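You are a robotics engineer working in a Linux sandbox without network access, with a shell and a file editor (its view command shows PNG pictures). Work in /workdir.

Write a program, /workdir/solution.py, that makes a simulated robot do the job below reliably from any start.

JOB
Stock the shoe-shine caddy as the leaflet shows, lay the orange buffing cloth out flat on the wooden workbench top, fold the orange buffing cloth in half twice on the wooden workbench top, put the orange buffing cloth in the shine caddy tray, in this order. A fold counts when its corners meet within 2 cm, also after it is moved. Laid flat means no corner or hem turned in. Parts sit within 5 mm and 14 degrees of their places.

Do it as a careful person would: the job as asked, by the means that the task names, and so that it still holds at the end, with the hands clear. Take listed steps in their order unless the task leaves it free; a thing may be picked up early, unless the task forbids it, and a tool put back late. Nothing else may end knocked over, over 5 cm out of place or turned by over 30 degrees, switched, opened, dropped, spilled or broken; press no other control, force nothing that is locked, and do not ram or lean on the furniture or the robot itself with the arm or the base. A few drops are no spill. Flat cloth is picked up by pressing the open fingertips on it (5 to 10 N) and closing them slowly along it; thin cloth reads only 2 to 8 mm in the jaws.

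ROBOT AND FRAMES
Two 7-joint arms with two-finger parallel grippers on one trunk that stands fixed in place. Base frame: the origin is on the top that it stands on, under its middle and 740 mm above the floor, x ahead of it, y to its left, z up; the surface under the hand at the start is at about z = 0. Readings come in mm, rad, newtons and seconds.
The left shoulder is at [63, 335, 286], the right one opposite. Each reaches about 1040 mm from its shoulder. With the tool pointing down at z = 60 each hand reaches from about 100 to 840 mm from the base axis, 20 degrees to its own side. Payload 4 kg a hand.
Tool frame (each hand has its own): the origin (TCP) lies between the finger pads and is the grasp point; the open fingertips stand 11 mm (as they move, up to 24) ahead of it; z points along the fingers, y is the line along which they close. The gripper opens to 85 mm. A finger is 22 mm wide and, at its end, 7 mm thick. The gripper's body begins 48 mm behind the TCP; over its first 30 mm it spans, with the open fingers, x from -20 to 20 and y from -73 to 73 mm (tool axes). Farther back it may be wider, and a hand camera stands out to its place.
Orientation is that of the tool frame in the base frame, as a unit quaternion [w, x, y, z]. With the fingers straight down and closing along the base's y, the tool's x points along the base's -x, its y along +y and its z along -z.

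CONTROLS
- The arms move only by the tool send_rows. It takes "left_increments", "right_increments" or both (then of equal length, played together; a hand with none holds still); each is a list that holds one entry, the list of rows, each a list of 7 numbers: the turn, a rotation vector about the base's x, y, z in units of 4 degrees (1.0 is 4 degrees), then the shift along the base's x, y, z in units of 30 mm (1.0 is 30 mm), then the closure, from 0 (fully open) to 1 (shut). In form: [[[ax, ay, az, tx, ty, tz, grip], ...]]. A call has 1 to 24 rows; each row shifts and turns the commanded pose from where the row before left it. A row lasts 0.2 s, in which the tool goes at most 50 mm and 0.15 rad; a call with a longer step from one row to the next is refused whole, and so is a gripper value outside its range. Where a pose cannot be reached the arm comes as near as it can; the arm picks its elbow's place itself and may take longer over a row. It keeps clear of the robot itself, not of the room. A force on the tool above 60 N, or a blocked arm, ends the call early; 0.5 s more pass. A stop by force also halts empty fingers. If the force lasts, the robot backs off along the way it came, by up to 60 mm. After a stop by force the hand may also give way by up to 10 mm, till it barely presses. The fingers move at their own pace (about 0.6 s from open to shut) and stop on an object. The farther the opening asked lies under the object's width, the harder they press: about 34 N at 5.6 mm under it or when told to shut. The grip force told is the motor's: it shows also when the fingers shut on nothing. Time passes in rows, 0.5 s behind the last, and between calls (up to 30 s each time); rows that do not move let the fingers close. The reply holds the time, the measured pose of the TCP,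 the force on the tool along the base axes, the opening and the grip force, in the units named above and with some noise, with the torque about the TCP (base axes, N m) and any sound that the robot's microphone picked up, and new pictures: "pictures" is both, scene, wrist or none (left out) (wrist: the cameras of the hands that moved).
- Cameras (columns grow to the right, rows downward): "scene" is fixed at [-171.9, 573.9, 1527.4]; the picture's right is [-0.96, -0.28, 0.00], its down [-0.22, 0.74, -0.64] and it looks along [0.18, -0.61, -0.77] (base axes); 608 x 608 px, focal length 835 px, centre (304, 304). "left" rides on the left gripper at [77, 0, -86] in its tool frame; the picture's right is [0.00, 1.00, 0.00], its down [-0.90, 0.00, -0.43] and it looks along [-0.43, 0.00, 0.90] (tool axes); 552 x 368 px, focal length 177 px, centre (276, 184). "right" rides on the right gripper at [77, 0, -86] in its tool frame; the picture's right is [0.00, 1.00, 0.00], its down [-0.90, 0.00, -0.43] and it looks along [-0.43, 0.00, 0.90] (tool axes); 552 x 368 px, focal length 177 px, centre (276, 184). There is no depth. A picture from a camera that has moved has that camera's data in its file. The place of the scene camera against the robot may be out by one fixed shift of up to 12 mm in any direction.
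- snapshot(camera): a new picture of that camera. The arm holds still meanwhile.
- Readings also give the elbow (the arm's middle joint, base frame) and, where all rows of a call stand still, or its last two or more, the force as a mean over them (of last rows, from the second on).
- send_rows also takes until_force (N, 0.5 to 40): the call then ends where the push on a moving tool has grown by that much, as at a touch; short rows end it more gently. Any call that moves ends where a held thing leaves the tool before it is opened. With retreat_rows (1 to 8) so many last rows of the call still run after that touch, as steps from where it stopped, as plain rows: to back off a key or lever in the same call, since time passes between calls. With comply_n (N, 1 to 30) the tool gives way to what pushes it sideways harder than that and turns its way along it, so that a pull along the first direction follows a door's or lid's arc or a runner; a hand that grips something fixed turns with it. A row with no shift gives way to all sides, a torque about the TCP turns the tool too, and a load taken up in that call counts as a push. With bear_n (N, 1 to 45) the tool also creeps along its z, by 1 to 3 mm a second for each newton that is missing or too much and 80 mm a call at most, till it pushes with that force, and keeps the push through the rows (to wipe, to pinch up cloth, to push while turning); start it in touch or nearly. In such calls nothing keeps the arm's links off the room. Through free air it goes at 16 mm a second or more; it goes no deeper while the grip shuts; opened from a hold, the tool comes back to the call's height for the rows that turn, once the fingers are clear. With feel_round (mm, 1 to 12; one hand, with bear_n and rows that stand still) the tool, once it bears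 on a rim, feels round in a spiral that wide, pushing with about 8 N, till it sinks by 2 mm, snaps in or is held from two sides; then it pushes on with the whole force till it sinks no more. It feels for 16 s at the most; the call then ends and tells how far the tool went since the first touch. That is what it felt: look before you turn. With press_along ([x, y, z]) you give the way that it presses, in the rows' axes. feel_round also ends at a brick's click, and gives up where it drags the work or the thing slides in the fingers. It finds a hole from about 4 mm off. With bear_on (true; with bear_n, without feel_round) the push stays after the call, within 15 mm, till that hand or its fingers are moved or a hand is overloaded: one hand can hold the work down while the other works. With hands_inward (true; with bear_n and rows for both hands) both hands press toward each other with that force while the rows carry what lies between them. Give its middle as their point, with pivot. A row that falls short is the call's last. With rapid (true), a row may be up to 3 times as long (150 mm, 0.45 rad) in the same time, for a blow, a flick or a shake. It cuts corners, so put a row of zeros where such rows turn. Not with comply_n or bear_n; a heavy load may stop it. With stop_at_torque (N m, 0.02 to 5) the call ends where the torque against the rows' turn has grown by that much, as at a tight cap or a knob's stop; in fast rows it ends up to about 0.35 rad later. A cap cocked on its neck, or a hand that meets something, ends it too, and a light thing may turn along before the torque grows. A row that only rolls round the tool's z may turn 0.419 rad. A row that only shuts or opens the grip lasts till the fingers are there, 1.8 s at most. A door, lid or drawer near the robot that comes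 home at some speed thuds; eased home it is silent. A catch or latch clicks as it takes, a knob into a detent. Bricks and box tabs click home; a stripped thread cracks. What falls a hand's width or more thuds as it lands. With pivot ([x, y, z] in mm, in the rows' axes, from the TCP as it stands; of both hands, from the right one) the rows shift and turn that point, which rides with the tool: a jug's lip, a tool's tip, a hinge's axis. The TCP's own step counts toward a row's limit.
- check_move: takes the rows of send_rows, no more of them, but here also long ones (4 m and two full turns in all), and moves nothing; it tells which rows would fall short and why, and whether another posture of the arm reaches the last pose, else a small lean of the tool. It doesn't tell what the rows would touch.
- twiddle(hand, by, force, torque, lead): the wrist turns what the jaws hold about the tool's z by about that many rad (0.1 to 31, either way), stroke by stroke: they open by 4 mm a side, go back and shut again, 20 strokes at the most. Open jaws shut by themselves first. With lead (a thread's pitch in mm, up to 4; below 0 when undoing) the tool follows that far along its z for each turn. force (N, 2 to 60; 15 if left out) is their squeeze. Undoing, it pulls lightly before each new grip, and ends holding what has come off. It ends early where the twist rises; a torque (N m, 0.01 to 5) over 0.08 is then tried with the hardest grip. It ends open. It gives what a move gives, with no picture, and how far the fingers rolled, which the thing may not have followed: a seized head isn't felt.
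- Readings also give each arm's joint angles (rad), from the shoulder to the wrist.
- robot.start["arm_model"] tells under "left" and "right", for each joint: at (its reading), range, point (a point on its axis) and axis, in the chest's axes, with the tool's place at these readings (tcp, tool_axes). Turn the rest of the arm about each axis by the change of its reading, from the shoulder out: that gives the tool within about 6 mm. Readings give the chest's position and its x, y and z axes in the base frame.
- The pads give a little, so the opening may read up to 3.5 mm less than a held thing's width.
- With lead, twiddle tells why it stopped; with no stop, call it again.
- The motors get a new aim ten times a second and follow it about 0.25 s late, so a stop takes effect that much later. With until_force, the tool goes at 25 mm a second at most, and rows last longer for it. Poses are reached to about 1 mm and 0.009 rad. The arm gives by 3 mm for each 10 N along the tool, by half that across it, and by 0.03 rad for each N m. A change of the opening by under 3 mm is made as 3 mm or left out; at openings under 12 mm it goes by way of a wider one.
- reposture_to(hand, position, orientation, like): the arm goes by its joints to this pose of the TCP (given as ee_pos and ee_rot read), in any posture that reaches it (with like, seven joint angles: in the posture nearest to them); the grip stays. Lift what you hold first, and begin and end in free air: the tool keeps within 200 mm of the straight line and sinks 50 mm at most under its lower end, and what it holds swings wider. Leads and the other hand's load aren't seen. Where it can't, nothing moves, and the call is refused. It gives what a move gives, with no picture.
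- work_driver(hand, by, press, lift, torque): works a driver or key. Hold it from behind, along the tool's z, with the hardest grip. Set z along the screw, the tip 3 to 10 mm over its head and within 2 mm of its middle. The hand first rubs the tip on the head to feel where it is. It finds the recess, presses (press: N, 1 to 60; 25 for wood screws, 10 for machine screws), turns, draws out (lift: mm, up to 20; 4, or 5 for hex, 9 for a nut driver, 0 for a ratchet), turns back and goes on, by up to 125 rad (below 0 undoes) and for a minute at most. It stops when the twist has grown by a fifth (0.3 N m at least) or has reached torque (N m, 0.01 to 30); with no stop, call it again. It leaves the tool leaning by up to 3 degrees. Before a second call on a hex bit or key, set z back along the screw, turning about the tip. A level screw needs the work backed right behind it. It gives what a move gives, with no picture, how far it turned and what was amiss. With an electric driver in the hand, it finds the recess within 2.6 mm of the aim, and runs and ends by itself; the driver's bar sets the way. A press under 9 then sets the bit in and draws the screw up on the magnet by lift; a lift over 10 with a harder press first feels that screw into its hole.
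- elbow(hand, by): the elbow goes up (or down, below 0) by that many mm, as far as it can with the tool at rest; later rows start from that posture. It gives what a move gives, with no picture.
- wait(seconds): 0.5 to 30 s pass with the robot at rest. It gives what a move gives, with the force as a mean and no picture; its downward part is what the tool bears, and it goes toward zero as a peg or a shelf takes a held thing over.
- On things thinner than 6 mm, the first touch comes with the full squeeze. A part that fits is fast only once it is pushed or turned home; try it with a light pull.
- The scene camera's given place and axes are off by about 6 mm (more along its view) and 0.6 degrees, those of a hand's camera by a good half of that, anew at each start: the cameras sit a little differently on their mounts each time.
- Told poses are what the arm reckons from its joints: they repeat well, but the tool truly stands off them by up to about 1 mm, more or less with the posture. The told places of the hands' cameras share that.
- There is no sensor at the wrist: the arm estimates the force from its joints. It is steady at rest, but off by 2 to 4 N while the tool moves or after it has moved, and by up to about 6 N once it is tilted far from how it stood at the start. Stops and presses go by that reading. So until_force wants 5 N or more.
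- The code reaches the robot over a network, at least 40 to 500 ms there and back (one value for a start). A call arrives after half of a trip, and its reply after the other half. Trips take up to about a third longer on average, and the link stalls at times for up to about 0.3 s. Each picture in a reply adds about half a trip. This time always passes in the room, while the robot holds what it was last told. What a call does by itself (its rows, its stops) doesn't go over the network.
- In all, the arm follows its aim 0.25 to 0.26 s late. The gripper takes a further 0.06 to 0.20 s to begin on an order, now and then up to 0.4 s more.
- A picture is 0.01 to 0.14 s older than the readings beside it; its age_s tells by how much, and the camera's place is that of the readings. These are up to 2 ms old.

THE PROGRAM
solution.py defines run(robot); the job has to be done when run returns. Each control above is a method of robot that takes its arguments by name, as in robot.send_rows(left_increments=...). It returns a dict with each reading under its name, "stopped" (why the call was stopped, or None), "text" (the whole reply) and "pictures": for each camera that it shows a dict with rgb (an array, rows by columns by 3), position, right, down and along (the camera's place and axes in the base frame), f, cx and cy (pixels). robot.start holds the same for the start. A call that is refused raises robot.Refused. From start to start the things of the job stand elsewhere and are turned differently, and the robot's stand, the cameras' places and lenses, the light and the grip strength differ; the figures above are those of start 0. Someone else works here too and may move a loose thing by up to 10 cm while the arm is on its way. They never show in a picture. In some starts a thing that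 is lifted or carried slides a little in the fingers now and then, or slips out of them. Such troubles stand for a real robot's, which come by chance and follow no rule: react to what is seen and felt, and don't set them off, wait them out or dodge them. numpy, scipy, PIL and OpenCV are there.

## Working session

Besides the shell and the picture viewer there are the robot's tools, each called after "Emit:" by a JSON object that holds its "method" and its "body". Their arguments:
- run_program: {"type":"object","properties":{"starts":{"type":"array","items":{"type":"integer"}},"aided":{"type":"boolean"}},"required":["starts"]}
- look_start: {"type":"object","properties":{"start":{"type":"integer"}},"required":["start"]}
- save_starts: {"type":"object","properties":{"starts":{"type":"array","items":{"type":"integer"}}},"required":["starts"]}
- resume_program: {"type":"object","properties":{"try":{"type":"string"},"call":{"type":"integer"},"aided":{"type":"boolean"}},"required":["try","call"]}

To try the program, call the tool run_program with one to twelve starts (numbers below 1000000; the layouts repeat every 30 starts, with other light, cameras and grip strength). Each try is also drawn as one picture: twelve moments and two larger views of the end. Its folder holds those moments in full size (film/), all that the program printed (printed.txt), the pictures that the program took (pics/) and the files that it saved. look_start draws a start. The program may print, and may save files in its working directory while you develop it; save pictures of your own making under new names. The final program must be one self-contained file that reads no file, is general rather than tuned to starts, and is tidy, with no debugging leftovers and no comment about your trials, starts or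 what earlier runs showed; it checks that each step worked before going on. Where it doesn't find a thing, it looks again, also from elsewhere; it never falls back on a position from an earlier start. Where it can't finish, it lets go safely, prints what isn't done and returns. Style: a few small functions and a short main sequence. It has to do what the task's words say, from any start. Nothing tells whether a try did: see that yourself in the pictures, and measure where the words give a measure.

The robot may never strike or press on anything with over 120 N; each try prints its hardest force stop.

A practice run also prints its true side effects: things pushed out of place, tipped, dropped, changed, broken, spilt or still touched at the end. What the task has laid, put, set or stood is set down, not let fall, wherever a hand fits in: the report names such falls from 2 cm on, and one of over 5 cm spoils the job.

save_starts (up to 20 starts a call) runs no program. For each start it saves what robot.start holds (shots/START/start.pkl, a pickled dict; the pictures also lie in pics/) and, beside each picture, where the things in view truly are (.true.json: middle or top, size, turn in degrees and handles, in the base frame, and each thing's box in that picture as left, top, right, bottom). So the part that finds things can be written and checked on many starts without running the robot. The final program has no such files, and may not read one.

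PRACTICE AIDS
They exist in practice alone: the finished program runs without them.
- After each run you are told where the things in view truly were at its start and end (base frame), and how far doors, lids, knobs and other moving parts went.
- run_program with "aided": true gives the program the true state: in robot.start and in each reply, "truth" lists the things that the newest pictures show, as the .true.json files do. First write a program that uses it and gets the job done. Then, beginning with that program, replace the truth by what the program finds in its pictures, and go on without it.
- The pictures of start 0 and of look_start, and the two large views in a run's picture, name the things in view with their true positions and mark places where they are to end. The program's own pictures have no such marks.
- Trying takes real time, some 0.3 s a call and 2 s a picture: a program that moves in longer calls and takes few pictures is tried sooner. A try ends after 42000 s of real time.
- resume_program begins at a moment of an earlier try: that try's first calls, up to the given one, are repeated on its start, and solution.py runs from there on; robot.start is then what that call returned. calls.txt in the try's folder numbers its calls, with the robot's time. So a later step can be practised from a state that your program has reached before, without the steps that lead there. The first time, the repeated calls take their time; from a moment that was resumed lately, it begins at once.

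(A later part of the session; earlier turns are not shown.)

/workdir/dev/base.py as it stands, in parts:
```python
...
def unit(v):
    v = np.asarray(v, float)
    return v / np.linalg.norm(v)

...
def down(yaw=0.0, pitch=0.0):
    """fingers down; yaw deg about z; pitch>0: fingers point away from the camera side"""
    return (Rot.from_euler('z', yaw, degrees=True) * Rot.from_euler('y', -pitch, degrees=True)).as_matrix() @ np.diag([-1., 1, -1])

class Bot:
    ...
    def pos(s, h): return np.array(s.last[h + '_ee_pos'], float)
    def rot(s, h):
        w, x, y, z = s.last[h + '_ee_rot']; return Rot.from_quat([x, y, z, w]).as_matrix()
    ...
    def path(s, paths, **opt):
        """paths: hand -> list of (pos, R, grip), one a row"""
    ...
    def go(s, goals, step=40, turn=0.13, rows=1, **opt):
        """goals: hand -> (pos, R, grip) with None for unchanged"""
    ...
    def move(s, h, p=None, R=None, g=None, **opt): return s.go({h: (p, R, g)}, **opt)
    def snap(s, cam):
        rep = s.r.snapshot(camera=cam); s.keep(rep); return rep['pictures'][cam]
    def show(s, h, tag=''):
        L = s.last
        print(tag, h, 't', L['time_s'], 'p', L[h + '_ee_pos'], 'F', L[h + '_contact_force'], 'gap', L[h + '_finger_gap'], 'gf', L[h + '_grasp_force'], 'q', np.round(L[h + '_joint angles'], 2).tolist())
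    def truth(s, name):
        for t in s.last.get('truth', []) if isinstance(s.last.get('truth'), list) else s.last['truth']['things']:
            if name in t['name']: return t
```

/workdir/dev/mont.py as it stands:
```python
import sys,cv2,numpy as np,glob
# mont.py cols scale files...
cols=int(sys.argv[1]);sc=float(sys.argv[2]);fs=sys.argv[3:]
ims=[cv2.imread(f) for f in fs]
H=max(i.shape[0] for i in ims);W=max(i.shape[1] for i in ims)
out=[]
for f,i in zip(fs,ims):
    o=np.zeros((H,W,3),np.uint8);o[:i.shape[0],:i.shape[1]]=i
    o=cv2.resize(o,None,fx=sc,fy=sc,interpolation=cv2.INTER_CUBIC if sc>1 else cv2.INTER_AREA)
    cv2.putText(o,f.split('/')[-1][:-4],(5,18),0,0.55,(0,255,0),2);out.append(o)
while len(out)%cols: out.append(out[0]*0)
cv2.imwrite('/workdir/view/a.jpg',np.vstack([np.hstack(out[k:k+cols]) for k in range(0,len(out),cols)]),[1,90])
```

View /workdir/view/a.jpg

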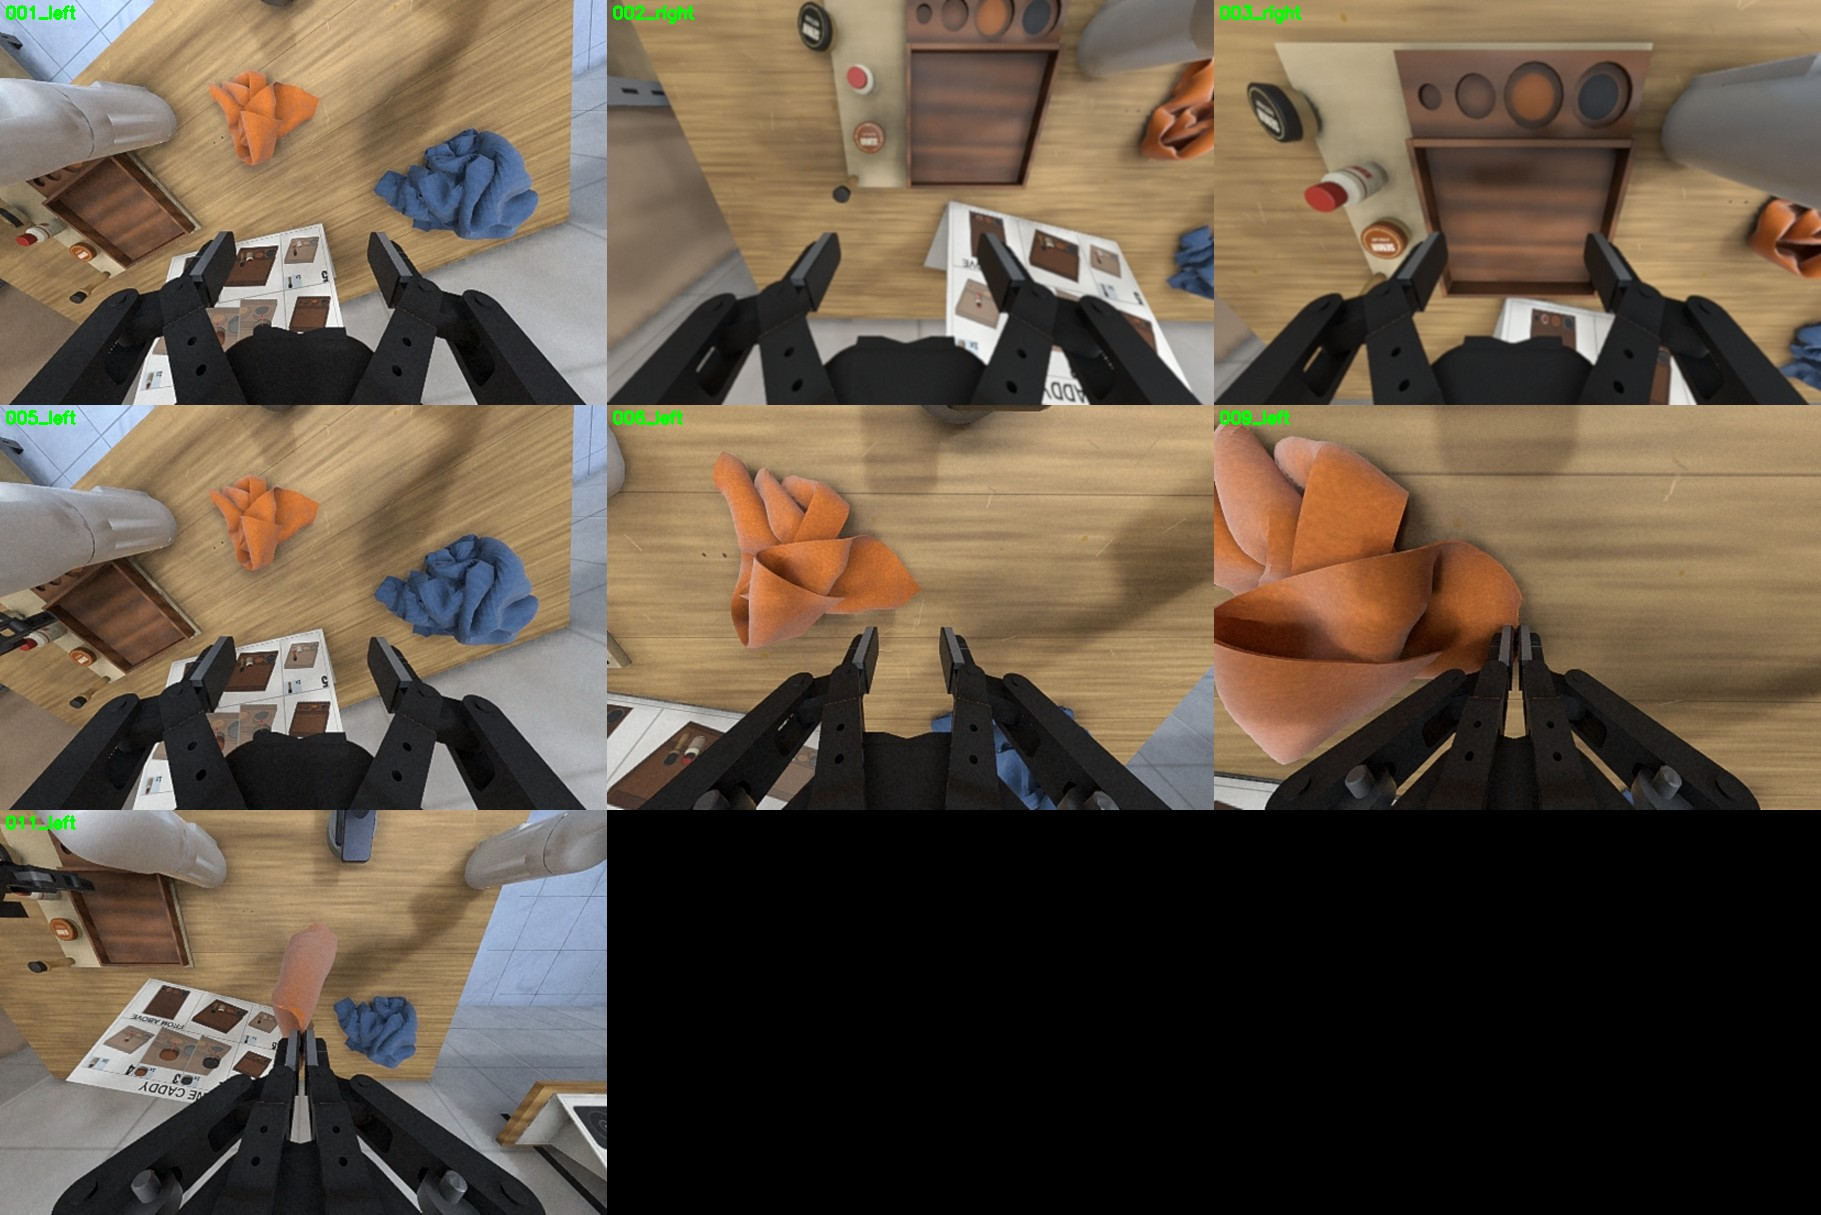

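View /workdir/runs/003_start0/film.png

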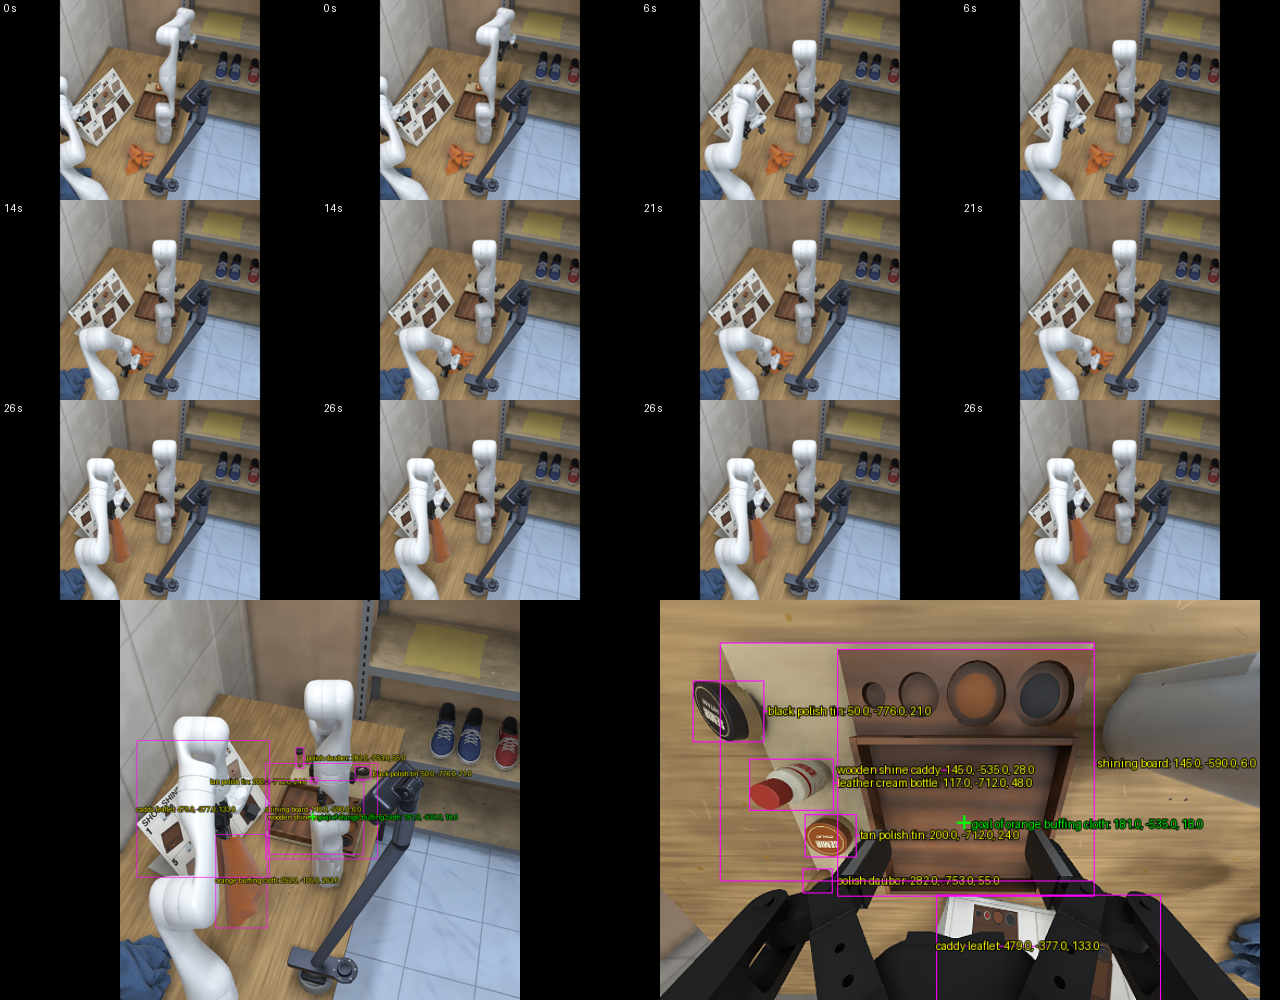

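```bash
cd /workdir; which gcc g++ cc clang; cat > dev/kin.py <<'E'
import numpy as np, pickle
from scipy.spatial.transform import Rotation as Rot
from scipy.optimize import least_squares
exec(open('/workdir/dev/base.py').read())
st=pickle.load(open('/workdir/shots/0/start.pkl','rb'))
AM=st['arm_model']; CH=np.array([0,0,285.8])
def fk(h,q,pts=False):
    m=AM[h]; R=np.eye(3); t=np.zeros(3); P=[];A=[]
    for a,p,d in zip(m['axis'],m['point'],np.array(q)-m['at']):
        a=np.array(a);p=np.array(p)
        P.append(R@p+t+CH);A.append(R@a)
        r=Rot.from_rotvec(a*d).as_matrix()
        t=R@(p-r@p)+t; R=R@r
    p=R@np.array(m['tcp'])+t+CH; Q=R@np.array(m['tool_axes']).T
    return (p,Q,np.array(P),np.array(A)) if pts else (p,Q)
def ik(h,p,Q,q0=None):
    m=AM[h]; rg=np.array(m['range']); q0=np.array(m['at'] if q0 is None else q0)
    def f(q):
        a,B=fk(h,q); return np.r_[a-p,200*Rot.from_matrix(B@Q.T).as_rotvec(),(q[2])*0.5]
    r=least_squares(f,np.clip(q0,rg[:,0]+.01,rg[:,1]-.01),bounds=(rg[:,0],rg[:,1]))
    return r.x,np.linalg.norm(r.fun[:6])
if __name__=='__main__':
    print(fk('right',[-1.031, 0.049, 0.281, 2.424, -0.023, 0.67, -1.813],True))
    for y in(-462,-525,-580,-622):
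      for tilt in(0,10,20,30,40):
        q,e=ik('right',np.array([37,y,50]),down(-90,-tilt),[-1.5,0.1,0,2.3,0,0.7,0]); print(y,tilt,q.round(2),round(e,1))
E
python3 dev/kin.py
cat > dev/free.py <<'E'
import pickle,glob,numpy as np,cv2,json,os
ss=sorted(int(d) for d in os.listdir('shots'))
S=0.5
def px(p): return (int((450-p[1])*S),int((950-p[0])*S))
for s in ss:
    T={}
    for f in glob.glob(f'shots/{s}/pics/*.true.json'):
        for t in json.load(open(f))['things']: T[t['name']]=t
    B=T['wooden workbench top']['yaw']>-60
    ref={}
    for f in glob.glob(f'shots/{6 if B else 0}/pics/*.true.json'):
        for t in json.load(open(f))['things']: ref[t['name']]=t
    im=np.full((int(1350*S),int(1500*S)),0,np.uint8)
    def box(t):
        c=np.array(t.get('centre',t.get('top')))[:2];a=np.radians(t['yaw']);u=np.array([np.cos(a),np.sin(a)]);v=np.array([-u[1],u[0]]);sz=t['size']
        return [np.array([px(c+i*u*sz[0]/2+j*v*sz[1]/2) for i,j in[(1,1),(1,-1),(-1,-1),(-1,1)]])]
    cv2.fillPoly(im,box(T['wooden workbench top']),255)
    cv2.fillPoly(im,box(T['caddy leaflet']),0);cv2.fillPoly(im,box(ref['shining board']),0)
    t=ref['blue work t-shirt']
    cv2.fillPoly(im,[cv2.convexHull(np.array([px(c) for c in t['corners']+t['own_corners']+[t['neck']]]))],0)
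    for p,r in(((0,0),50),((60,330),47),((60,-330),47)): cv2.circle(im,px(p),int(r*S),0,-1)
    best=(0,)
    for a in range(0,90,5):
        M=cv2.getRotationMatrix2D(px((200,-100)),a,1); r=cv2.warpAffine(im,M,im.shape[::-1],flags=0)
        d=cv2.distanceTransform(r,cv2.DIST_C,3)
        m=np.zeros_like(r);cv2.circle(m,px((200,-100)),int(330*S),1,-1);d=d*m
        j,i=np.unravel_index(d.argmax(),d.shape); c=cv2.invertAffineTransform(M)@[i,j,1]
        if d.max()*2/S>best[0]: best=(d.max()*2/S,a,round(950-c[1]/S),round(450-c[0]/S))
    print(s,'B' if B else 'A',*best,end=' | ')
E
python3 dev/free.py
```

```text
(array([ 120.25663936, -540.21382726,  150.11209932]), array([[-9.99998717e-01,  1.35944051e-03,  8.53498032e-04],
       [ 1.35910000e-03,  9.99999057e-01, -4.46132953e-04],
       [-8.54103600e-04, -4.44972421e-04, -9.99999621e-01]]), array([[  60.        , -330.        ,  157.5       ],
       [  55.36914267, -332.8027059 ,  285.8       ],
       [  55.24251315, -344.86409333,  495.96756862],
       [  66.70183569, -352.06857405,  705.98249519],
       [ 103.83046795, -476.2569508 ,  542.6667527 ],
       [ 119.78488826, -540.12204405,  459.61179296],
       [ 120.1212246 , -540.09357253,  292.21198391]]), array([[ 0.00000000e+00,  0.00000000e+00,  1.00000000e+00],
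       [ 8.57802825e-01,  5.13902474e-01,  0.00000000e+00],
       [-2.51157047e-02,  4.20057959e-02, -9.98814725e-01],
       [ 9.66542162e-01,  2.56066682e-01, -1.35938952e-02],
       [-1.48911739e-01,  6.03465178e-01,  7.83296625e-01],
       [ 9.71083695e-01,  2.38589979e-01,  7.60895459e-04],
       [-8.53498032e-04,  4.46132953e-04,  9.99999621e-01]]))
-462 0 [-2.61  1.07 -1.5   2.53  1.11  1.13  1.82] 48.8
-462 10 [-2.54  1.14 -1.49  2.53  1.09  1.2   1.74] 21.2
-462 20 [-1.75  0.51 -0.1   2.52  0.17  0.46  3.05] 0.0
-462 30 [-1.74  0.62 -0.11  2.38  0.15  0.67  3.05] 0.0
-462 40 [-1.73  0.74 -0.12  2.24  0.14  0.86  3.05] 0.0
-525 0 [-2.55  1.08 -1.49  2.53  1.27  1.13  1.69] 14.3
-525 10 [-1.76  0.47 -0.11  2.48  0.17  0.38  3.05] 0.0
-525 20 [-1.75  0.56 -0.13  2.32  0.16  0.62  3.05] 0.0
-525 30 [-1.74  0.67 -0.14  2.18  0.14  0.83  3.05] 0.0
-525 40 [-1.73  0.79 -0.14  2.04  0.14  1.03  3.05] 0.0
-580 0 [-1.74  0.45 -0.09  2.47  0.18  0.23  3.05] 0.0
-580 10 [-1.75  0.52 -0.13  2.31  0.16  0.5   3.05] 0.0
-580 20 [-1.75  0.61 -0.15  2.15  0.15  0.74  3.05] 0.0
-580 30 [-1.74  0.72 -0.16  2.    0.14  0.96  3.05] 0.0
-580 40 [-1.73  0.84 -0.16  1.85  0.13  1.16  3.05] 0.0
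-622 0 [-1.74  0.49 -0.11  2.34  0.17  0.32  3.05] 0.0
-622 10 [-1.75  0.56 -0.14  2.17  0.15  0.59  3.05] 0.0
-622 20 [-1.74  0.66 -0.16  2.01  0.15  0.83  3.05] 0.0
-622 30 [-1.74  0.77 -0.16  1.85  0.14  1.05  3.05] 0.0
-622 40 [-1.73  0.89 -0.17  1.7   0.14  1.27  3.05] 0.0
0 A 404.0 30 223 -125 | 1 A 396.0 25 216 -127 | 2 B 288.0 25 155 -125 | 3 A 348.0 80 233 -31 | 4 A 400.0 25 222 -132 | 5 A 348.0 25 204 -95 | 6 B 292.0 25 156 -128 | 7 A 388.0 30 216 -112 | 8 A 348.0 80 214 75 | 9 A 380.0 30 215 -106 | 11 A 360.0 35 220 -85 | 12 B 256.0 45 286 -331 | 13 A 348.0 15 199 -120 | 14 A 364.0 20 203 -120 | 15 A 348.0 80 222 26 | 16 A 376.0 20 209 -129 | 17 A 360.0 15 208 -133 | 18 A 380.0 20 212 -132 | 19 A 348.0 80 214 75 | 20 A 348.0 80 232 -29 | 21 A 384.0 25 211 -118 | 22 B 256.0 50 282 -326 | 23 A 360.0 25 205 -103 | 24 B 268.0 45 143 -159 | 25 A 376.0 30 214 -104 | 26 A 348.0 80 207 114 | 27 A 348.0 80 223 22 | 28 A 416.0 40 236 -122 | 29 B 316.0 60 266 -279 | 40 A 412.0 30 238 -138 | which: no gcc in (/usr/local/sbin:/usr/local/bin:/usr/sbin:/usr/bin:/sbin:/bin)
which: no g++ in (/usr/local/sbin:/usr/local/bin:/usr/sbin:/usr/bin:/sbin:/bin)
which: no cc in (/usr/local/sbin:/usr/local/bin:/usr/sbin:/usr/bin:/sbin:/bin)
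which: no clang in (/usr/local/sbin:/usr/local/bin:/usr/sbin:/usr/bin:/sbin:/bin)
```

```bash
cd /workdir; cat >> dev/base.py <<'E'
    def cloth(s, tag=''):
        c = s.truth('cloth')
        if c is None: print(tag, 'cloth not seen'); return
        k = np.array(c['own_corners'])
        print(tag, 't', s.last['time_s'], 'own', k.astype(int).tolist(), 'open', c['lies_open'], 'top', c['top_z'], {a: b for a, b in c.items() if a not in ('name', 'centre', 'corners', 'top_z', 'own_corners', 'lies_open')})
        return k
    def pinch(s, h, p, R, g=0.5, n=7, rows=8):
        s.move(h, [p[0], p[1], 45], R, g)
        s.move(h, [p[0], p[1], 10], step=10, until_force=6)
        s.move(h, None, None, 1.0, rows=rows, bear_n=n); s.show(h, 'pinch')
E
cat > dev/e2.py <<'E'
def run(robot):
    b = Bot(robot)
    b.move('right', [150, -560, 330])
    b.move('left', [230, 90, 470], step=25)
    b.move('right', [260, -250, 330], down(90, 30)); b.show('right')
    b.move('right', [240, -170, 290], down(90, 70)); b.show('right')
    for a in (0, 45, 90, 135):
        b.move('left', None, down(-a), turn=0.1); robot.wait(seconds=2); b.snap('right'); b.cloth(a)
    b.move('right', [260, -250, 330], down(90, 30))
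    b.move('left', [230, -120, 430], down(-90), step=20)
    b.move('left', [230, 130, 200], step=15); 
    b.move('right', [230, -120, 250], down(90, 0), pictures='wrist'); b.show('right'); k = b.cloth()
    b.pinch('right', k[1] + [0, 12, 0], down(0))
    b.go({'right': ([230, -170, 300], down(90, 30)), 'left': ([230, 160, 300], down(-90, 30))}, step=20, pictures='both'); b.show('left'); b.show('right'); b.cloth()
E
cat dev/base.py dev/e2.py > solution.py
```

```text
(no output)
```

Emit:
{"method": "resume_program", "body": {"try": "runs/003_start0", "call": 8, "aided": true}}

```text
start 0: the program ran to its end; ended at 77 s after 24 calls; force stops 0; side effects: buffing cloth is still touched; picture: runs/004_start0/film.png
truly, at the start (base frame, mm): black polish tin middle [50.0, -776.0, 21.0], turned -118.0 degrees; tan polish tin middle [200.0, -712.0, 24.0], turned -90.0 degrees; leather cream bottle middle [117.0, -712.0, 48.0], turned -90.0 degrees; polish dauber middle [282.0, -753.0, 55.0], turned -126.0 degrees; orange buffing cloth middle [165.0, -146.0, 23.0], its own corners [[127.0, -121.0, 1.0], [72.0, -190.0, 13.0], [191.0, -102.0, 31.0], [194.0, -26.0, 1.0]], 22% lying open; wooden workbench top top [340.0, -340.0, 0.0], turned -90.0 degrees; shine caddy tray top [181.0, -535.0, 18.0], turned -90.0 degrees; shining board middle [145.0, -590.0, 6.0], turned -90.0 degrees; blue work t-shirt middle [482.0, 143.0, 44.0], its own corners (two of the hem, then the upper outer ends) [[388.0, 135.0, 4.0], [492.0, 161.0, 2.0], [401.0, 14.0, 12.0], [413.0, 202.0, 1.0]], the middle of its top edge [592.0, 111.0, 4.0], 12% lying open; wooden shine caddy middle [145.0, -535.0, 28.0], turned -90.0 degrees; caddy leaflet middle [479.0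, -377.0, 133.0], turned -105.0 degrees
truly, at the end (base frame, mm): tan polish tin middle [200.0, -712.0, 24.0], turned -90.0 degrees; polish dauber middle [282.0, -753.0, 55.0], turned -126.0 degrees; orange buffing cloth middle [224.0, 121.0, 99.0], its own corners [[249.0, 78.0, 25.0], [224.0, 59.0, 1.0], [197.0, 174.0, 14.0], [232.0, 145.0, 278.0]], 14% lying open; wooden workbench top top [340.0, -340.0, 0.0], turned -90.0 degrees; blue work t-shirt middle [482.0, 143.0, 44.0], its own corners (two of the hem, then the upper outer ends) [[388.0, 135.0, 4.0], [492.0, 161.0, 2.0], [401.0, 14.0, 12.0], [413.0, 202.0, 1.0]], the middle of its top edge [592.0, 111.0, 4.0], 12% lying open; caddy leaflet middle [479.0, -377.0, 133.0], turned -105.0 degrees
 right t 33.4 p [259.0, -249.8, 330.0] F [-0.6, -0.1, 1.6] gap 85.2 gf 0.0 q [-0.4, -0.21, -0.04, 2.1, -0.49, 1.47, -1.1]
 right t 35.3 p [240.8, -170.8, 289.8] F [0.4, -1.3, 0.5] gap 85.2 gf 0.1 q [-0.52, 0.29, 0.15, 2.52, -0.87, 1.48, -0.23]
0 t 36.2 own [[304, 135, 191], [244, 94, 54], [232, 53, 195], [230, 91, 442]] open 0.14 top 451.0 {}
45 t 41.5 own [[304, 61, 185], [245, 85, 54], [203, 59, 192], [232, 89, 442]] open 0.14 top 451.0 {}
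90 t 49.2 own [[264, 23, 182], [234, 81, 53], [189, 92, 194], [231, 88, 441]] open 0.13 top 451.0 {}
135 t 53.6 own [[255, 25, 180], [223, 82, 51], [185, 110, 192], [230, 87, 439]] open 0.14 top 450.0 {}
 right t 66.4 p [230.4, -119.8, 250.4] F [0.1, -0.7, 2.0] gap 85.2 gf 0.0 q [-0.24, 0.03, -1.13, 2.05, 0.03, 1.09, -2.47]
 t 66.4 own [[211, 35, 2], [224, 59, 1], [226, 188, 2], [231, 128, 172]] open 0.19 top 182.0 {}
pinch right t 72.8 p [225.5, 35.7, 76.2] F [0.3, 0.4, 1.6] gap 37.6 gf 0.0 q [1.88, 0.84, 1.16, 2.0, -0.95, 0.99, -3.05]
 left t 77.1 p [230.1, 161.2, 301.0] F [-1.1, 1.0, -1.6] gap 3.2 gf 5.8 q [2.37, -1.14, 0.55, 2.27, 0.72, 1.42, 2.79]
 right t 77.1 p [229.9, -170.6, 300.2] F [-1.6, 0.2, 0.7] gap 0.0 gf 27.4 q [2.54, 0.35, 2.82, 2.26, -0.61, 1.42, -1.1]
 t 77.1 own [[250, 78, 25], [224, 59, 1], [203, 188, 14], [231, 145, 278]] open 0.14 top 291.0 {}
```

```bash
cd /workdir; R=$(ls -d runs/* | tail -1); echo $R; python3 dev/mont.py 3 1.0 $(ls $R/pics/*.png | grep -v 000_ | tail -8)
```

```text
runs/004_start0
```

View /workdir/view/a.jpg

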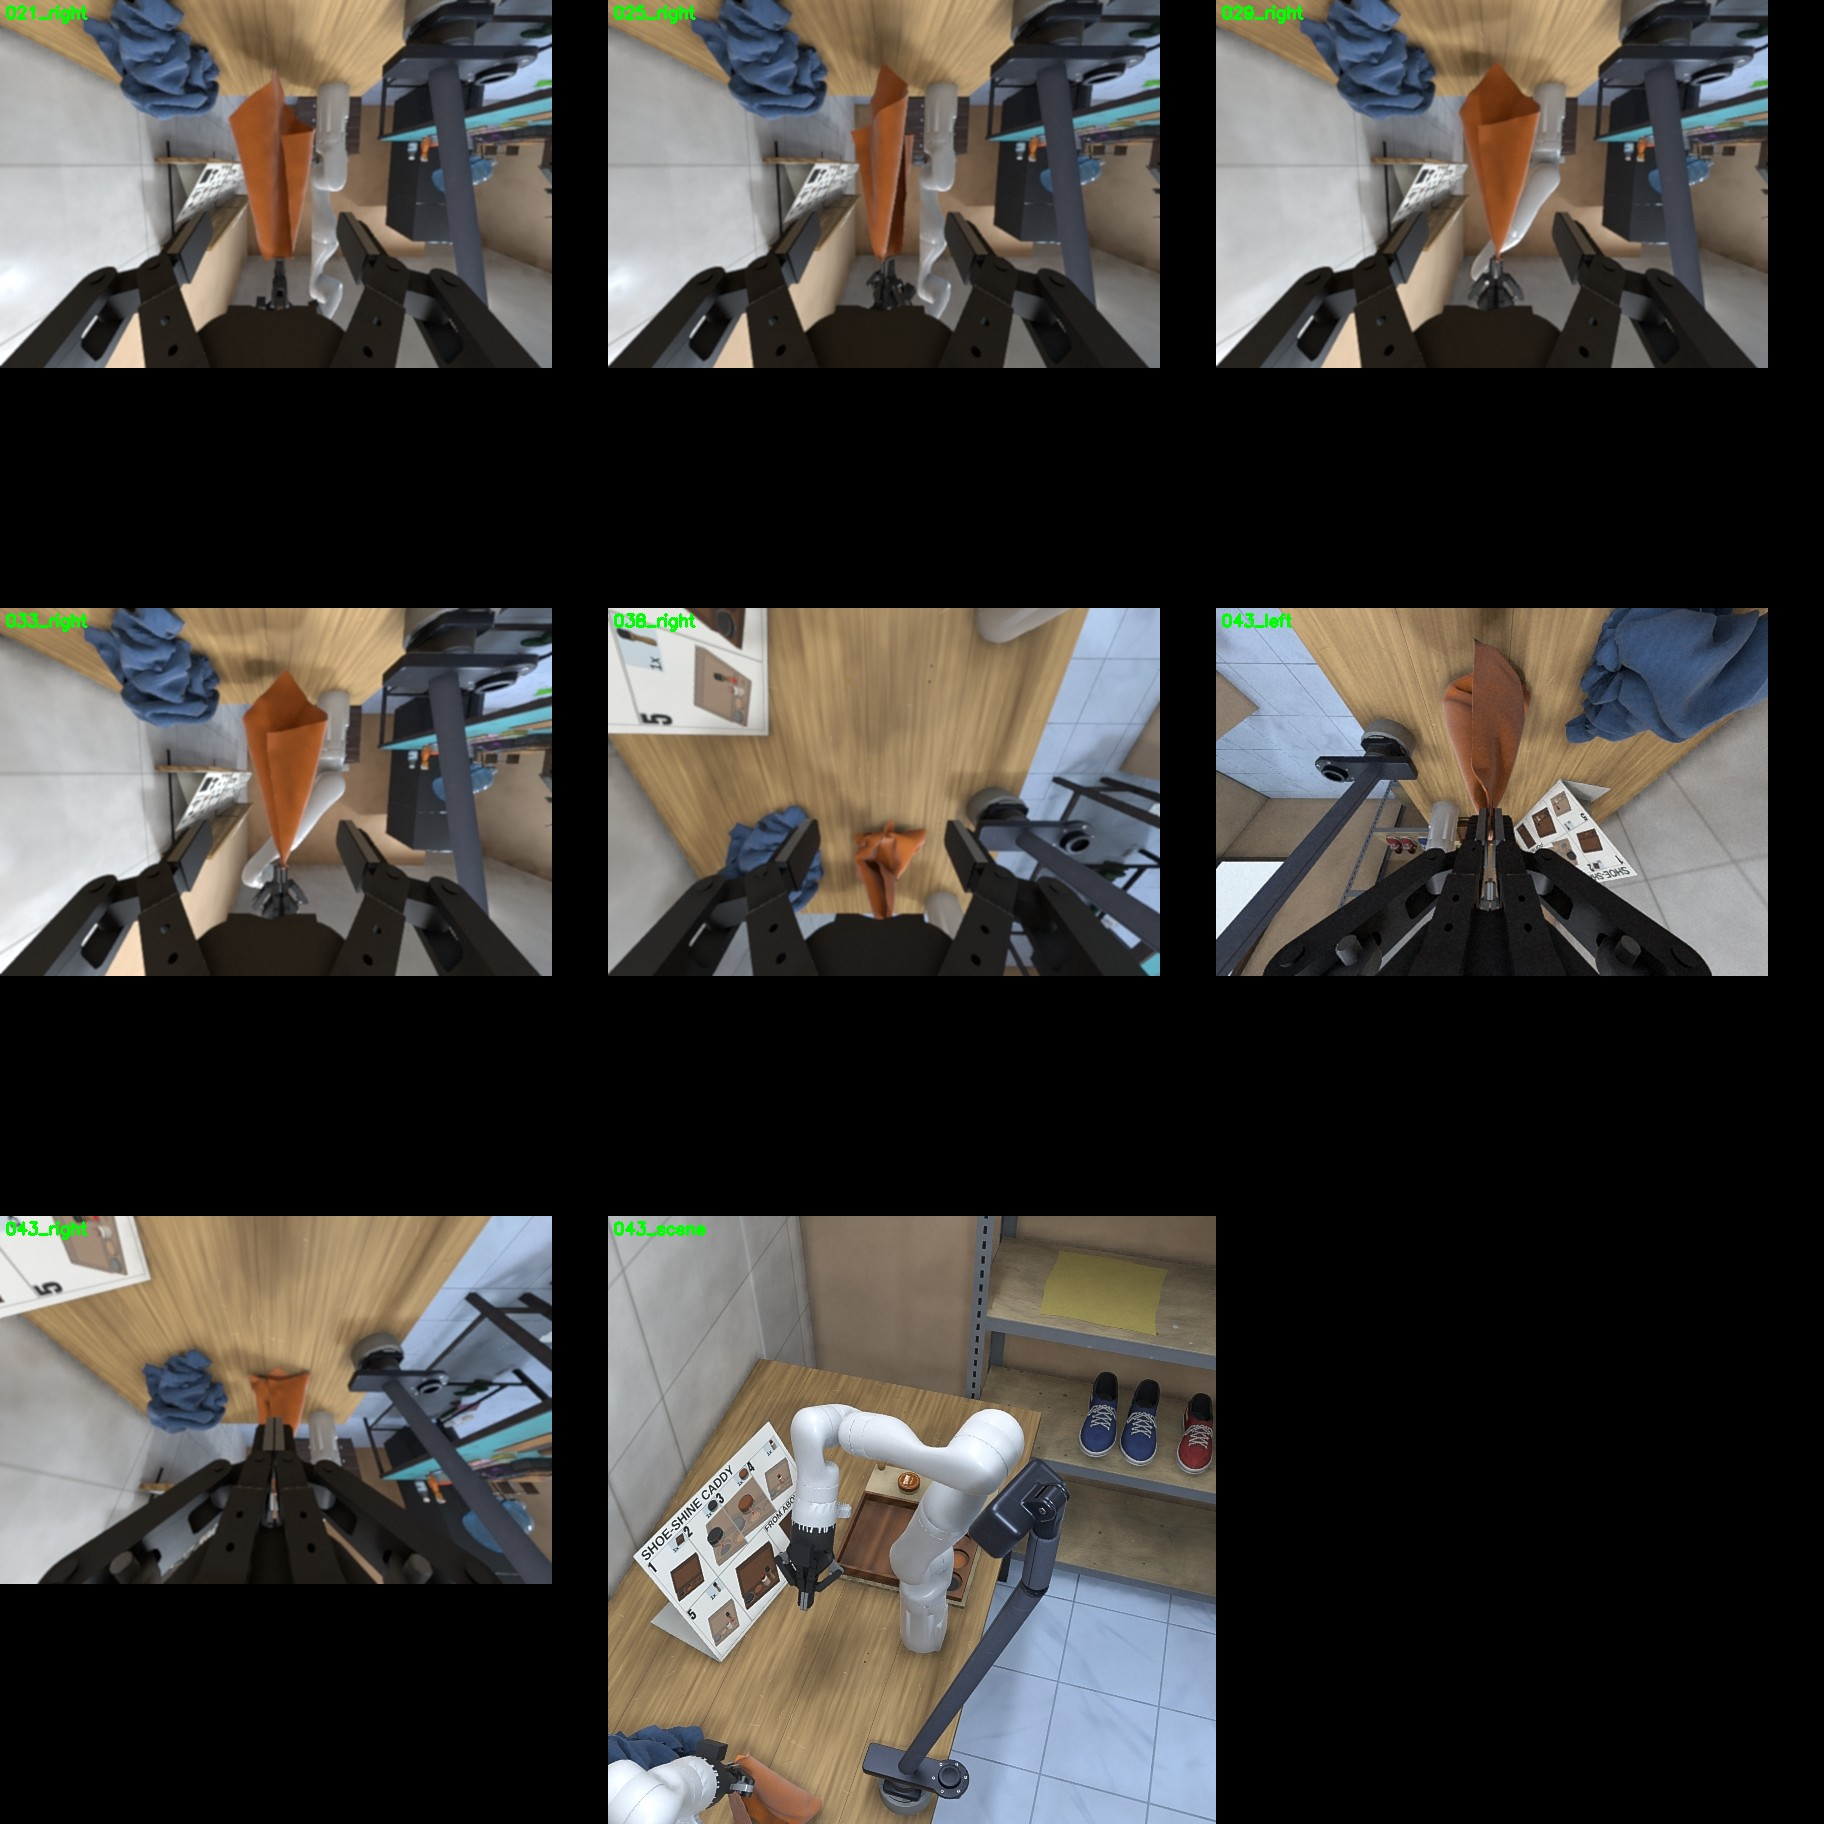

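```bash
cd /workdir
python3 - <<'E'
import pickle,cv2,numpy as np,json
from scipy.spatial.transform import Rotation as Rot
out=[]
for s in (3,15,13,4):
    st=pickle.load(open(f'shots/{s}/start.pkl','rb'));P=st['pictures']['scene']
    def pr(X):
        d=np.array(X)-P['position'];z=d@P['along'];return np.array([P['cx']+P['f']*(d@P['right'])/z,P['cy']+P['f']*(d@P['down'])/z])
    p=np.array(st['right_ee_pos']);R=np.diag([-1.,1,-1])
    c=pr(p+[0,0,90]);k=3
    M=np.array([[k,0,220-k*c[0]],[0,k,280-k*c[1]]]);im=cv2.warpAffine(P['rgb'][:,:,::-1],M,(440,560),flags=cv2.INTER_CUBIC)
    im=(255*(im/255.)**0.6).astype(np.uint8)
    for X in ([0,0,0],[77,0,-86],[0,73,-48],[0,-73,-48],[-60,0,-86],[-60,0,-130],[80,0,-180],[0,0,-150],[100,0,-100]):
        q=M@np.r_[pr(p+R@X),1];cv2.circle(im,tuple(q.astype(int)),3,(0,0,255),-1)
    out.append(im)
cv2.imwrite('view/a.jpg',np.hstack(out))
E
```

```text
(no output)
```

View /workdir/view/a.jpg

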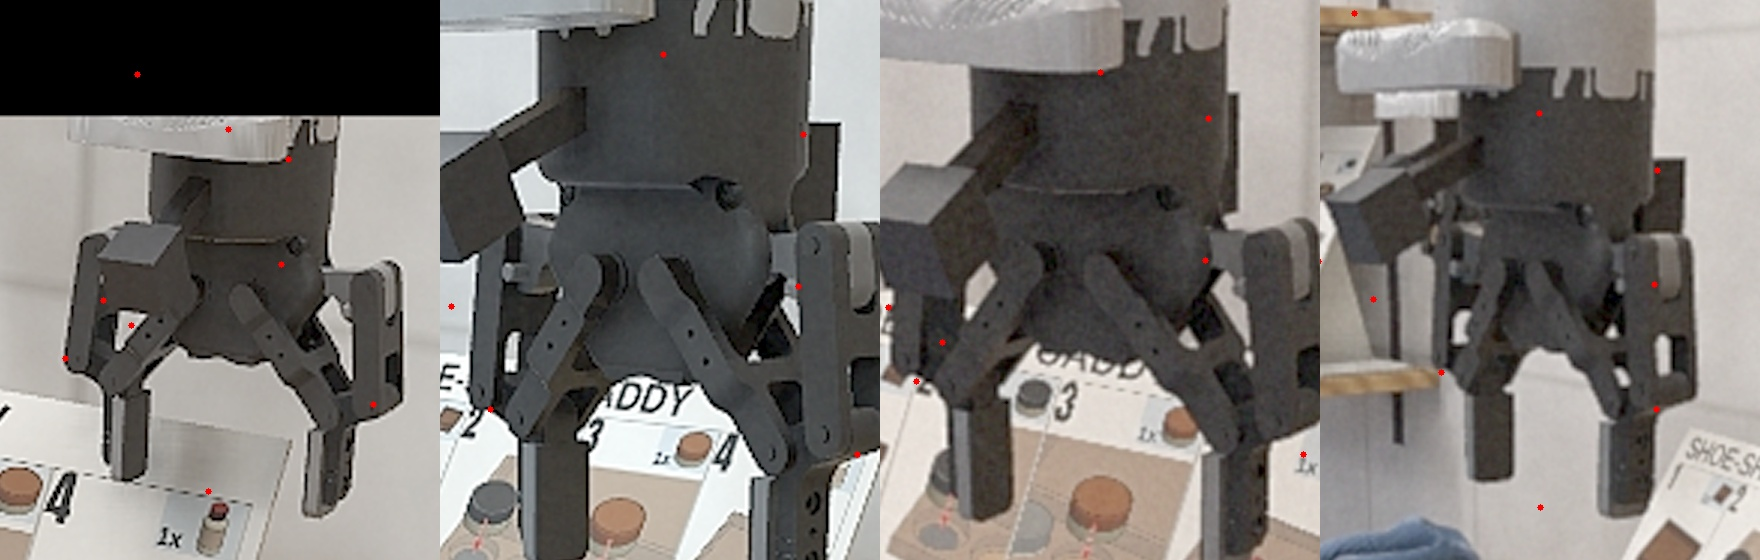

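```bash
cd /workdir; cat >> dev/base.py <<'E'
    def transit(s, goals, step=45, **opt):
        """goals: hand -> (pos, R, grip); the turn about the vertical keeps the wrist in range"""
        G = {}; n = 1
        for h, (q, Q, g) in goals.items():
            p, R = s.pos(h), s.rot(h); q = np.array(q, float)
            (t0, a0), (t1, a1) = split(h, p, R), split(h, q, Q)
            n = max(n, np.linalg.norm(q - p) / step, (abs(a1 - a0) + np.linalg.norm(t1 - t0)) / 0.14)
            G[h] = (p, q, t0, t1, a0, a1, s.grip[h] if g is None else g)
        n = int(np.ceil(n))
        return s.path({h: [(p + (q - p) * t, join(t0 + (t1 - t0) * t, a0 + (a1 - a0) * t), g) for t in np.arange(1, n + 1) / n] for h, (p, q, t0, t1, a0, a1, g) in G.items()}, **opt)
    def pinch2(s, T, g=0.5, n=7, rows=8):
        s.go({h: ([p[0], p[1], 45], None, g) for h, p in T.items()})
        for h, p in T.items():
            s.move(h, [p[0], p[1], 10], step=10, until_force=6)
            s.move(h, None, None, 1.0, rows=rows, bear_n=n); s.show(h, 'pinch')
BASE = {'left': np.array([60, 330.]), 'right': np.array([60, -330.])}
FLIP = np.diag([-1., 1, -1])
def join(lean, yaw): return Rot.from_rotvec(lean).as_matrix() @ Rot.from_rotvec([0, 0, yaw]).as_matrix() @ FLIP
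def split(h, p, R):
    ax = np.cross([0, 0, -1], R[:, 2]); a = np.arctan2(np.linalg.norm(ax), -R[2, 2]); lean = ax / (np.linalg.norm(ax) + 1e-9) * a
    M = Rot.from_rotvec(-lean).as_matrix() @ R @ FLIP
    w = (p - 310 * R[:, 2])[:2] - BASE[h]; az = np.arctan2(w[1], w[0])
    return lean, az + (np.arctan2(M[1, 0], M[0, 0]) - az) % (2 * np.pi)
E
cat > dev/e3.py <<'E'
def run(robot):
    b = Bot(robot)
    b.move('right', [150, -600, 330])
    r = robot.check_move(right_increments=[[[0,0,0,-3,4,-9,0],[0,0,0,-1,1,0,0]]]); print(r.keys()); print(r['text'][:1500])
    b.transit({'left': ([220, -200, 440], down(90), None)}, step=30); b.show('left')
    b.move('left', [220, 60, 150], step=25)
    b.move('left', [260, 160, 35], step=20); b.show('left')
    b.move('left', None, None, 0.5, rows=3)
    b.move('left', [260, 160, 120])
    b.transit({'left': ([240, 0, 360], down(20), 0)}, pictures='wrist'); k = b.cloth('laid')
    P, Q = k[3], k[1]; d = unit(P - Q)
    b.transit({'left': ([*(P - 12 * d)[:2], 150], down(90), .5), 'right': ([*(Q + 12 * d)[:2], 330], down(270), .5)}); b.show('right')
    b.pinch2({'left': P - 12 * d, 'right': Q + 12 * d})
    b.go({'left': ([230, 120, 300], None, None), 'right': ([230, -200, 300], None, None)}, step=25, pictures='scene'); b.cloth('up')
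    b.move('left', [230, 220, 300], step=10, until_force=5, pictures='both'); b.show('left'); b.show('right'); b.cloth('taut')
E
cat dev/base.py dev/e3.py > solution.py; cat > dev/last.sh <<'E'
#!/bin/bash
# last.sh n cols scale : montage of the last n pictures of the newest run
R=$(ls -d /workdir/runs/* | tail -1); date; echo $R
python3 /workdir/dev/mont.py $2 $3 $(ls $R/pics/*.png | grep -v 000_ | grep -E "${4:-.}" | tail -$1)
E
chmod +x dev/last.sh
```

```text
(no output)
```

Emit:
{"method": "resume_program", "body": {"try": "runs/003_start0", "call": 8, "aided": true}}

```text
start 0: the program ran to its end; ended at 86 s after 17 calls; force stops 0; side effects: buffing cloth is still touched; picture: runs/005_start0/film.png
truly, at the start (base frame, mm): black polish tin middle [50.0, -776.0, 21.0], turned -118.0 degrees; tan polish tin middle [200.0, -712.0, 24.0], turned -90.0 degrees; leather cream bottle middle [117.0, -712.0, 48.0], turned -90.0 degrees; polish dauber middle [282.0, -753.0, 55.0], turned -126.0 degrees; orange buffing cloth middle [165.0, -146.0, 23.0], its own corners [[127.0, -121.0, 1.0], [72.0, -190.0, 13.0], [191.0, -102.0, 31.0], [194.0, -26.0, 1.0]], 22% lying open; wooden workbench top top [340.0, -340.0, 0.0], turned -90.0 degrees; shine caddy tray top [181.0, -535.0, 18.0], turned -90.0 degrees; shining board middle [145.0, -590.0, 6.0], turned -90.0 degrees; blue work t-shirt middle [482.0, 143.0, 44.0], its own corners (two of the hem, then the upper outer ends) [[388.0, 135.0, 4.0], [492.0, 161.0, 2.0], [401.0, 14.0, 12.0], [413.0, 202.0, 1.0]], the middle of its top edge [592.0, 111.0, 4.0], 12% lying open; wooden shine caddy middle [145.0, -535.0, 28.0], turned -90.0 degrees; caddy leaflet middle [479.0, -377.0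, 133.0], turned -105.0 degrees
truly, at the end (base frame, mm): black polish tin middle [50.0, -776.0, 21.0], turned -118.0 degrees; tan polish tin middle [200.0, -712.0, 24.0], turned -90.0 degrees; polish dauber middle [282.0, -753.0, 55.0], turned -126.0 degrees; orange buffing cloth middle [233.0, 28.0, 249.0], its own corners [[282.0, 20.0, 119.0], [230.0, -200.0, 276.0], [209.0, -23.0, 200.0], [230.0, 208.0, 288.0]], 26% lying open; wooden workbench top top [340.0, -340.0, 0.0], turned -90.0 degrees; shine caddy tray top [181.0, -535.0, 18.0], turned -90.0 degrees; blue work t-shirt middle [482.0, 143.0, 44.0], its own corners (two of the hem, then the upper outer ends) [[388.0, 135.0, 4.0], [492.0, 161.0, 2.0], [401.0, 14.0, 12.0], [413.0, 202.0, 1.0]], the middle of its top edge [592.0, 111.0, 4.0], 12% lying open; caddy leaflet middle [479.0, -377.0, 133.0], turned -105.0 degrees; wooden shine caddy middle [145.0, -535.0, 28.0], turned -90.0 degrees
dict_keys(['stopped', 'text', 'right hand would fall short', 'truth', 'pictures'])
right hand would fall short: row 1, 2 (row 1: joint 4 at its end (1 is at the shoulder); short by 86.0 mm and 0.0 rad; no clear posture reaches the last pose from here; it does with the tool turned by [0.367, 0.367, 0.0] rad about the base axes)
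 left t 31.1 p [220.2, -200.1, 439.1] F [-1.2, 1.1, 1.4] gap 3.2 gf 5.5 q [1.23, 0.72, -0.25, 0.38, 0.19, 2.05, 0.24]
 left t 37.5 p [260.1, 159.9, 34.5] F [-0.3, 0.4, 0.8] gap 3.2 gf 5.3 q [0.61, 0.52, -0.12, 2.44, 0.29, 0.2, 0.58]
laid t 43.2 own [[226, 23, 1], [255, -191, 1], [227, -91, 2], [254, 158, 8]] open 0.46 top 34.0 {}
 right t 51.6 p [255.4, -178.3, 329.9] F [0.2, 0.2, 1.2] gap 42.3 gf 0.0 q [0.38, -0.14, -0.24, 1.91, -0.03, 1.37, 0.97]
STOP stopped in row 4 (left hand): the force on the tool changed by as much as was asked; the commanded pose now lies on the row's line, as far along as the tool got
pinch left t 63.5 p [254.7, 145.5, 25.6] F [-0.3, -0.4, 6.7] gap 3.6 gf 8.8 q [0.68, 0.55, -0.1, 2.44, 0.33, 0.16, 0.48]
STOP stopped in row 4 (right hand): the force on the tool changed by as much as was asked; the commanded pose now lies on the row's line, as far along as the tool got
pinch right t 78.0 p [254.8, -178.6, 24.0] F [1.2, -0.8, 5.3] gap 2.0 gf 33.6 q [0.61, 0.54, -0.06, 2.5, 0.3, 0.1, 0.62]
up t 81.2 own [[233, -13, 78], [229, -202, 276], [189, -82, 165], [229, 130, 288]] open 0.26 top 297.0 {}
STOP stopped in row 10 (left hand): the force on the tool changed by as much as was asked; the commanded pose now lies on the row's line, as far along as the tool got
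 left t 85.6 p [230.6, 198.3, 299.2] F [-1.6, -4.4, 0.8] gap 3.6 gf 7.8 q [0.38, -0.21, -0.2, 2.06, -0.05, 1.28, 1.0]
 right t 85.6 p [229.7, -198.1, 299.0] F [0.1, 3.1, 1.3] gap 2.0 gf 33.6 q [0.29, -0.22, -0.27, 2.06, -0.07, 1.28, 1.04]
taut t 85.6 own [[276, 20, 117], [230, -200, 276], [208, -23, 200], [230, 208, 288]] open 0.25 top 297.0 {}
```

```bash
cd /workdir; dev/last.sh 4 4 0.8; head -c 1500 $(ls -d runs/* | tail -1)/printed.txt
```

```text
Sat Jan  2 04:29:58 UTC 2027
/workdir/runs/005_start0
dict_keys(['stopped', 'text', 'right hand would fall short', 'truth', 'pictures'])
right hand would fall short: row 1, 2 (row 1: joint 4 at its end (1 is at the shoulder); short by 86.0 mm and 0.0 rad; no clear posture reaches the last pose from here; it does with the tool turned by [0.367, 0.367, 0.0] rad about the base axes)
 left t 31.1 p [220.2, -200.1, 439.1] F [-1.2, 1.1, 1.4] gap 3.2 gf 5.5 q [1.23, 0.72, -0.25, 0.38, 0.19, 2.05, 0.24]
 left t 37.5 p [260.1, 159.9, 34.5] F [-0.3, 0.4, 0.8] gap 3.2 gf 5.3 q [0.61, 0.52, -0.12, 2.44, 0.29, 0.2, 0.58]
laid t 43.2 own [[226, 23, 1], [255, -191, 1], [227, -91, 2], [254, 158, 8]] open 0.46 top 34.0 {}
 right t 51.6 p [255.4, -178.3, 329.9] F [0.2, 0.2, 1.2] gap 42.3 gf 0.0 q [0.38, -0.14, -0.24, 1.91, -0.03, 1.37, 0.97]
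STOP stopped in row 4 (left hand): the force on the tool changed by as much as was asked; the commanded pose now lies on the row's line, as far along as the tool got
pinch left t 63.5 p [254.7, 145.5, 25.6] F [-0.3, -0.4, 6.7] gap 3.6 gf 8.8 q [0.68, 0.55, -0.1, 2.44, 0.33, 0.16, 0.48]
STOP stopped in row 4 (right hand): the force on the tool changed by as much as was asked; the commanded pose now lies on the row's line, as far along as the tool got
pinch right t 78.0 p [254.8, -178.6, 24.0] F [1.2, -0.8, 5.3] gap 2.0 gf 33.6 q [0.61, 0.54, -0.06, 2.5, 0.3, 0.1, 0.62]
up t 81.2 own [[233, -13, 78], [229, -202, 276], [189, -82, 165], [229, 130, 288]] open 0.26 top 297.0 {}
STOP stopped in row 10 (left hand): t
```

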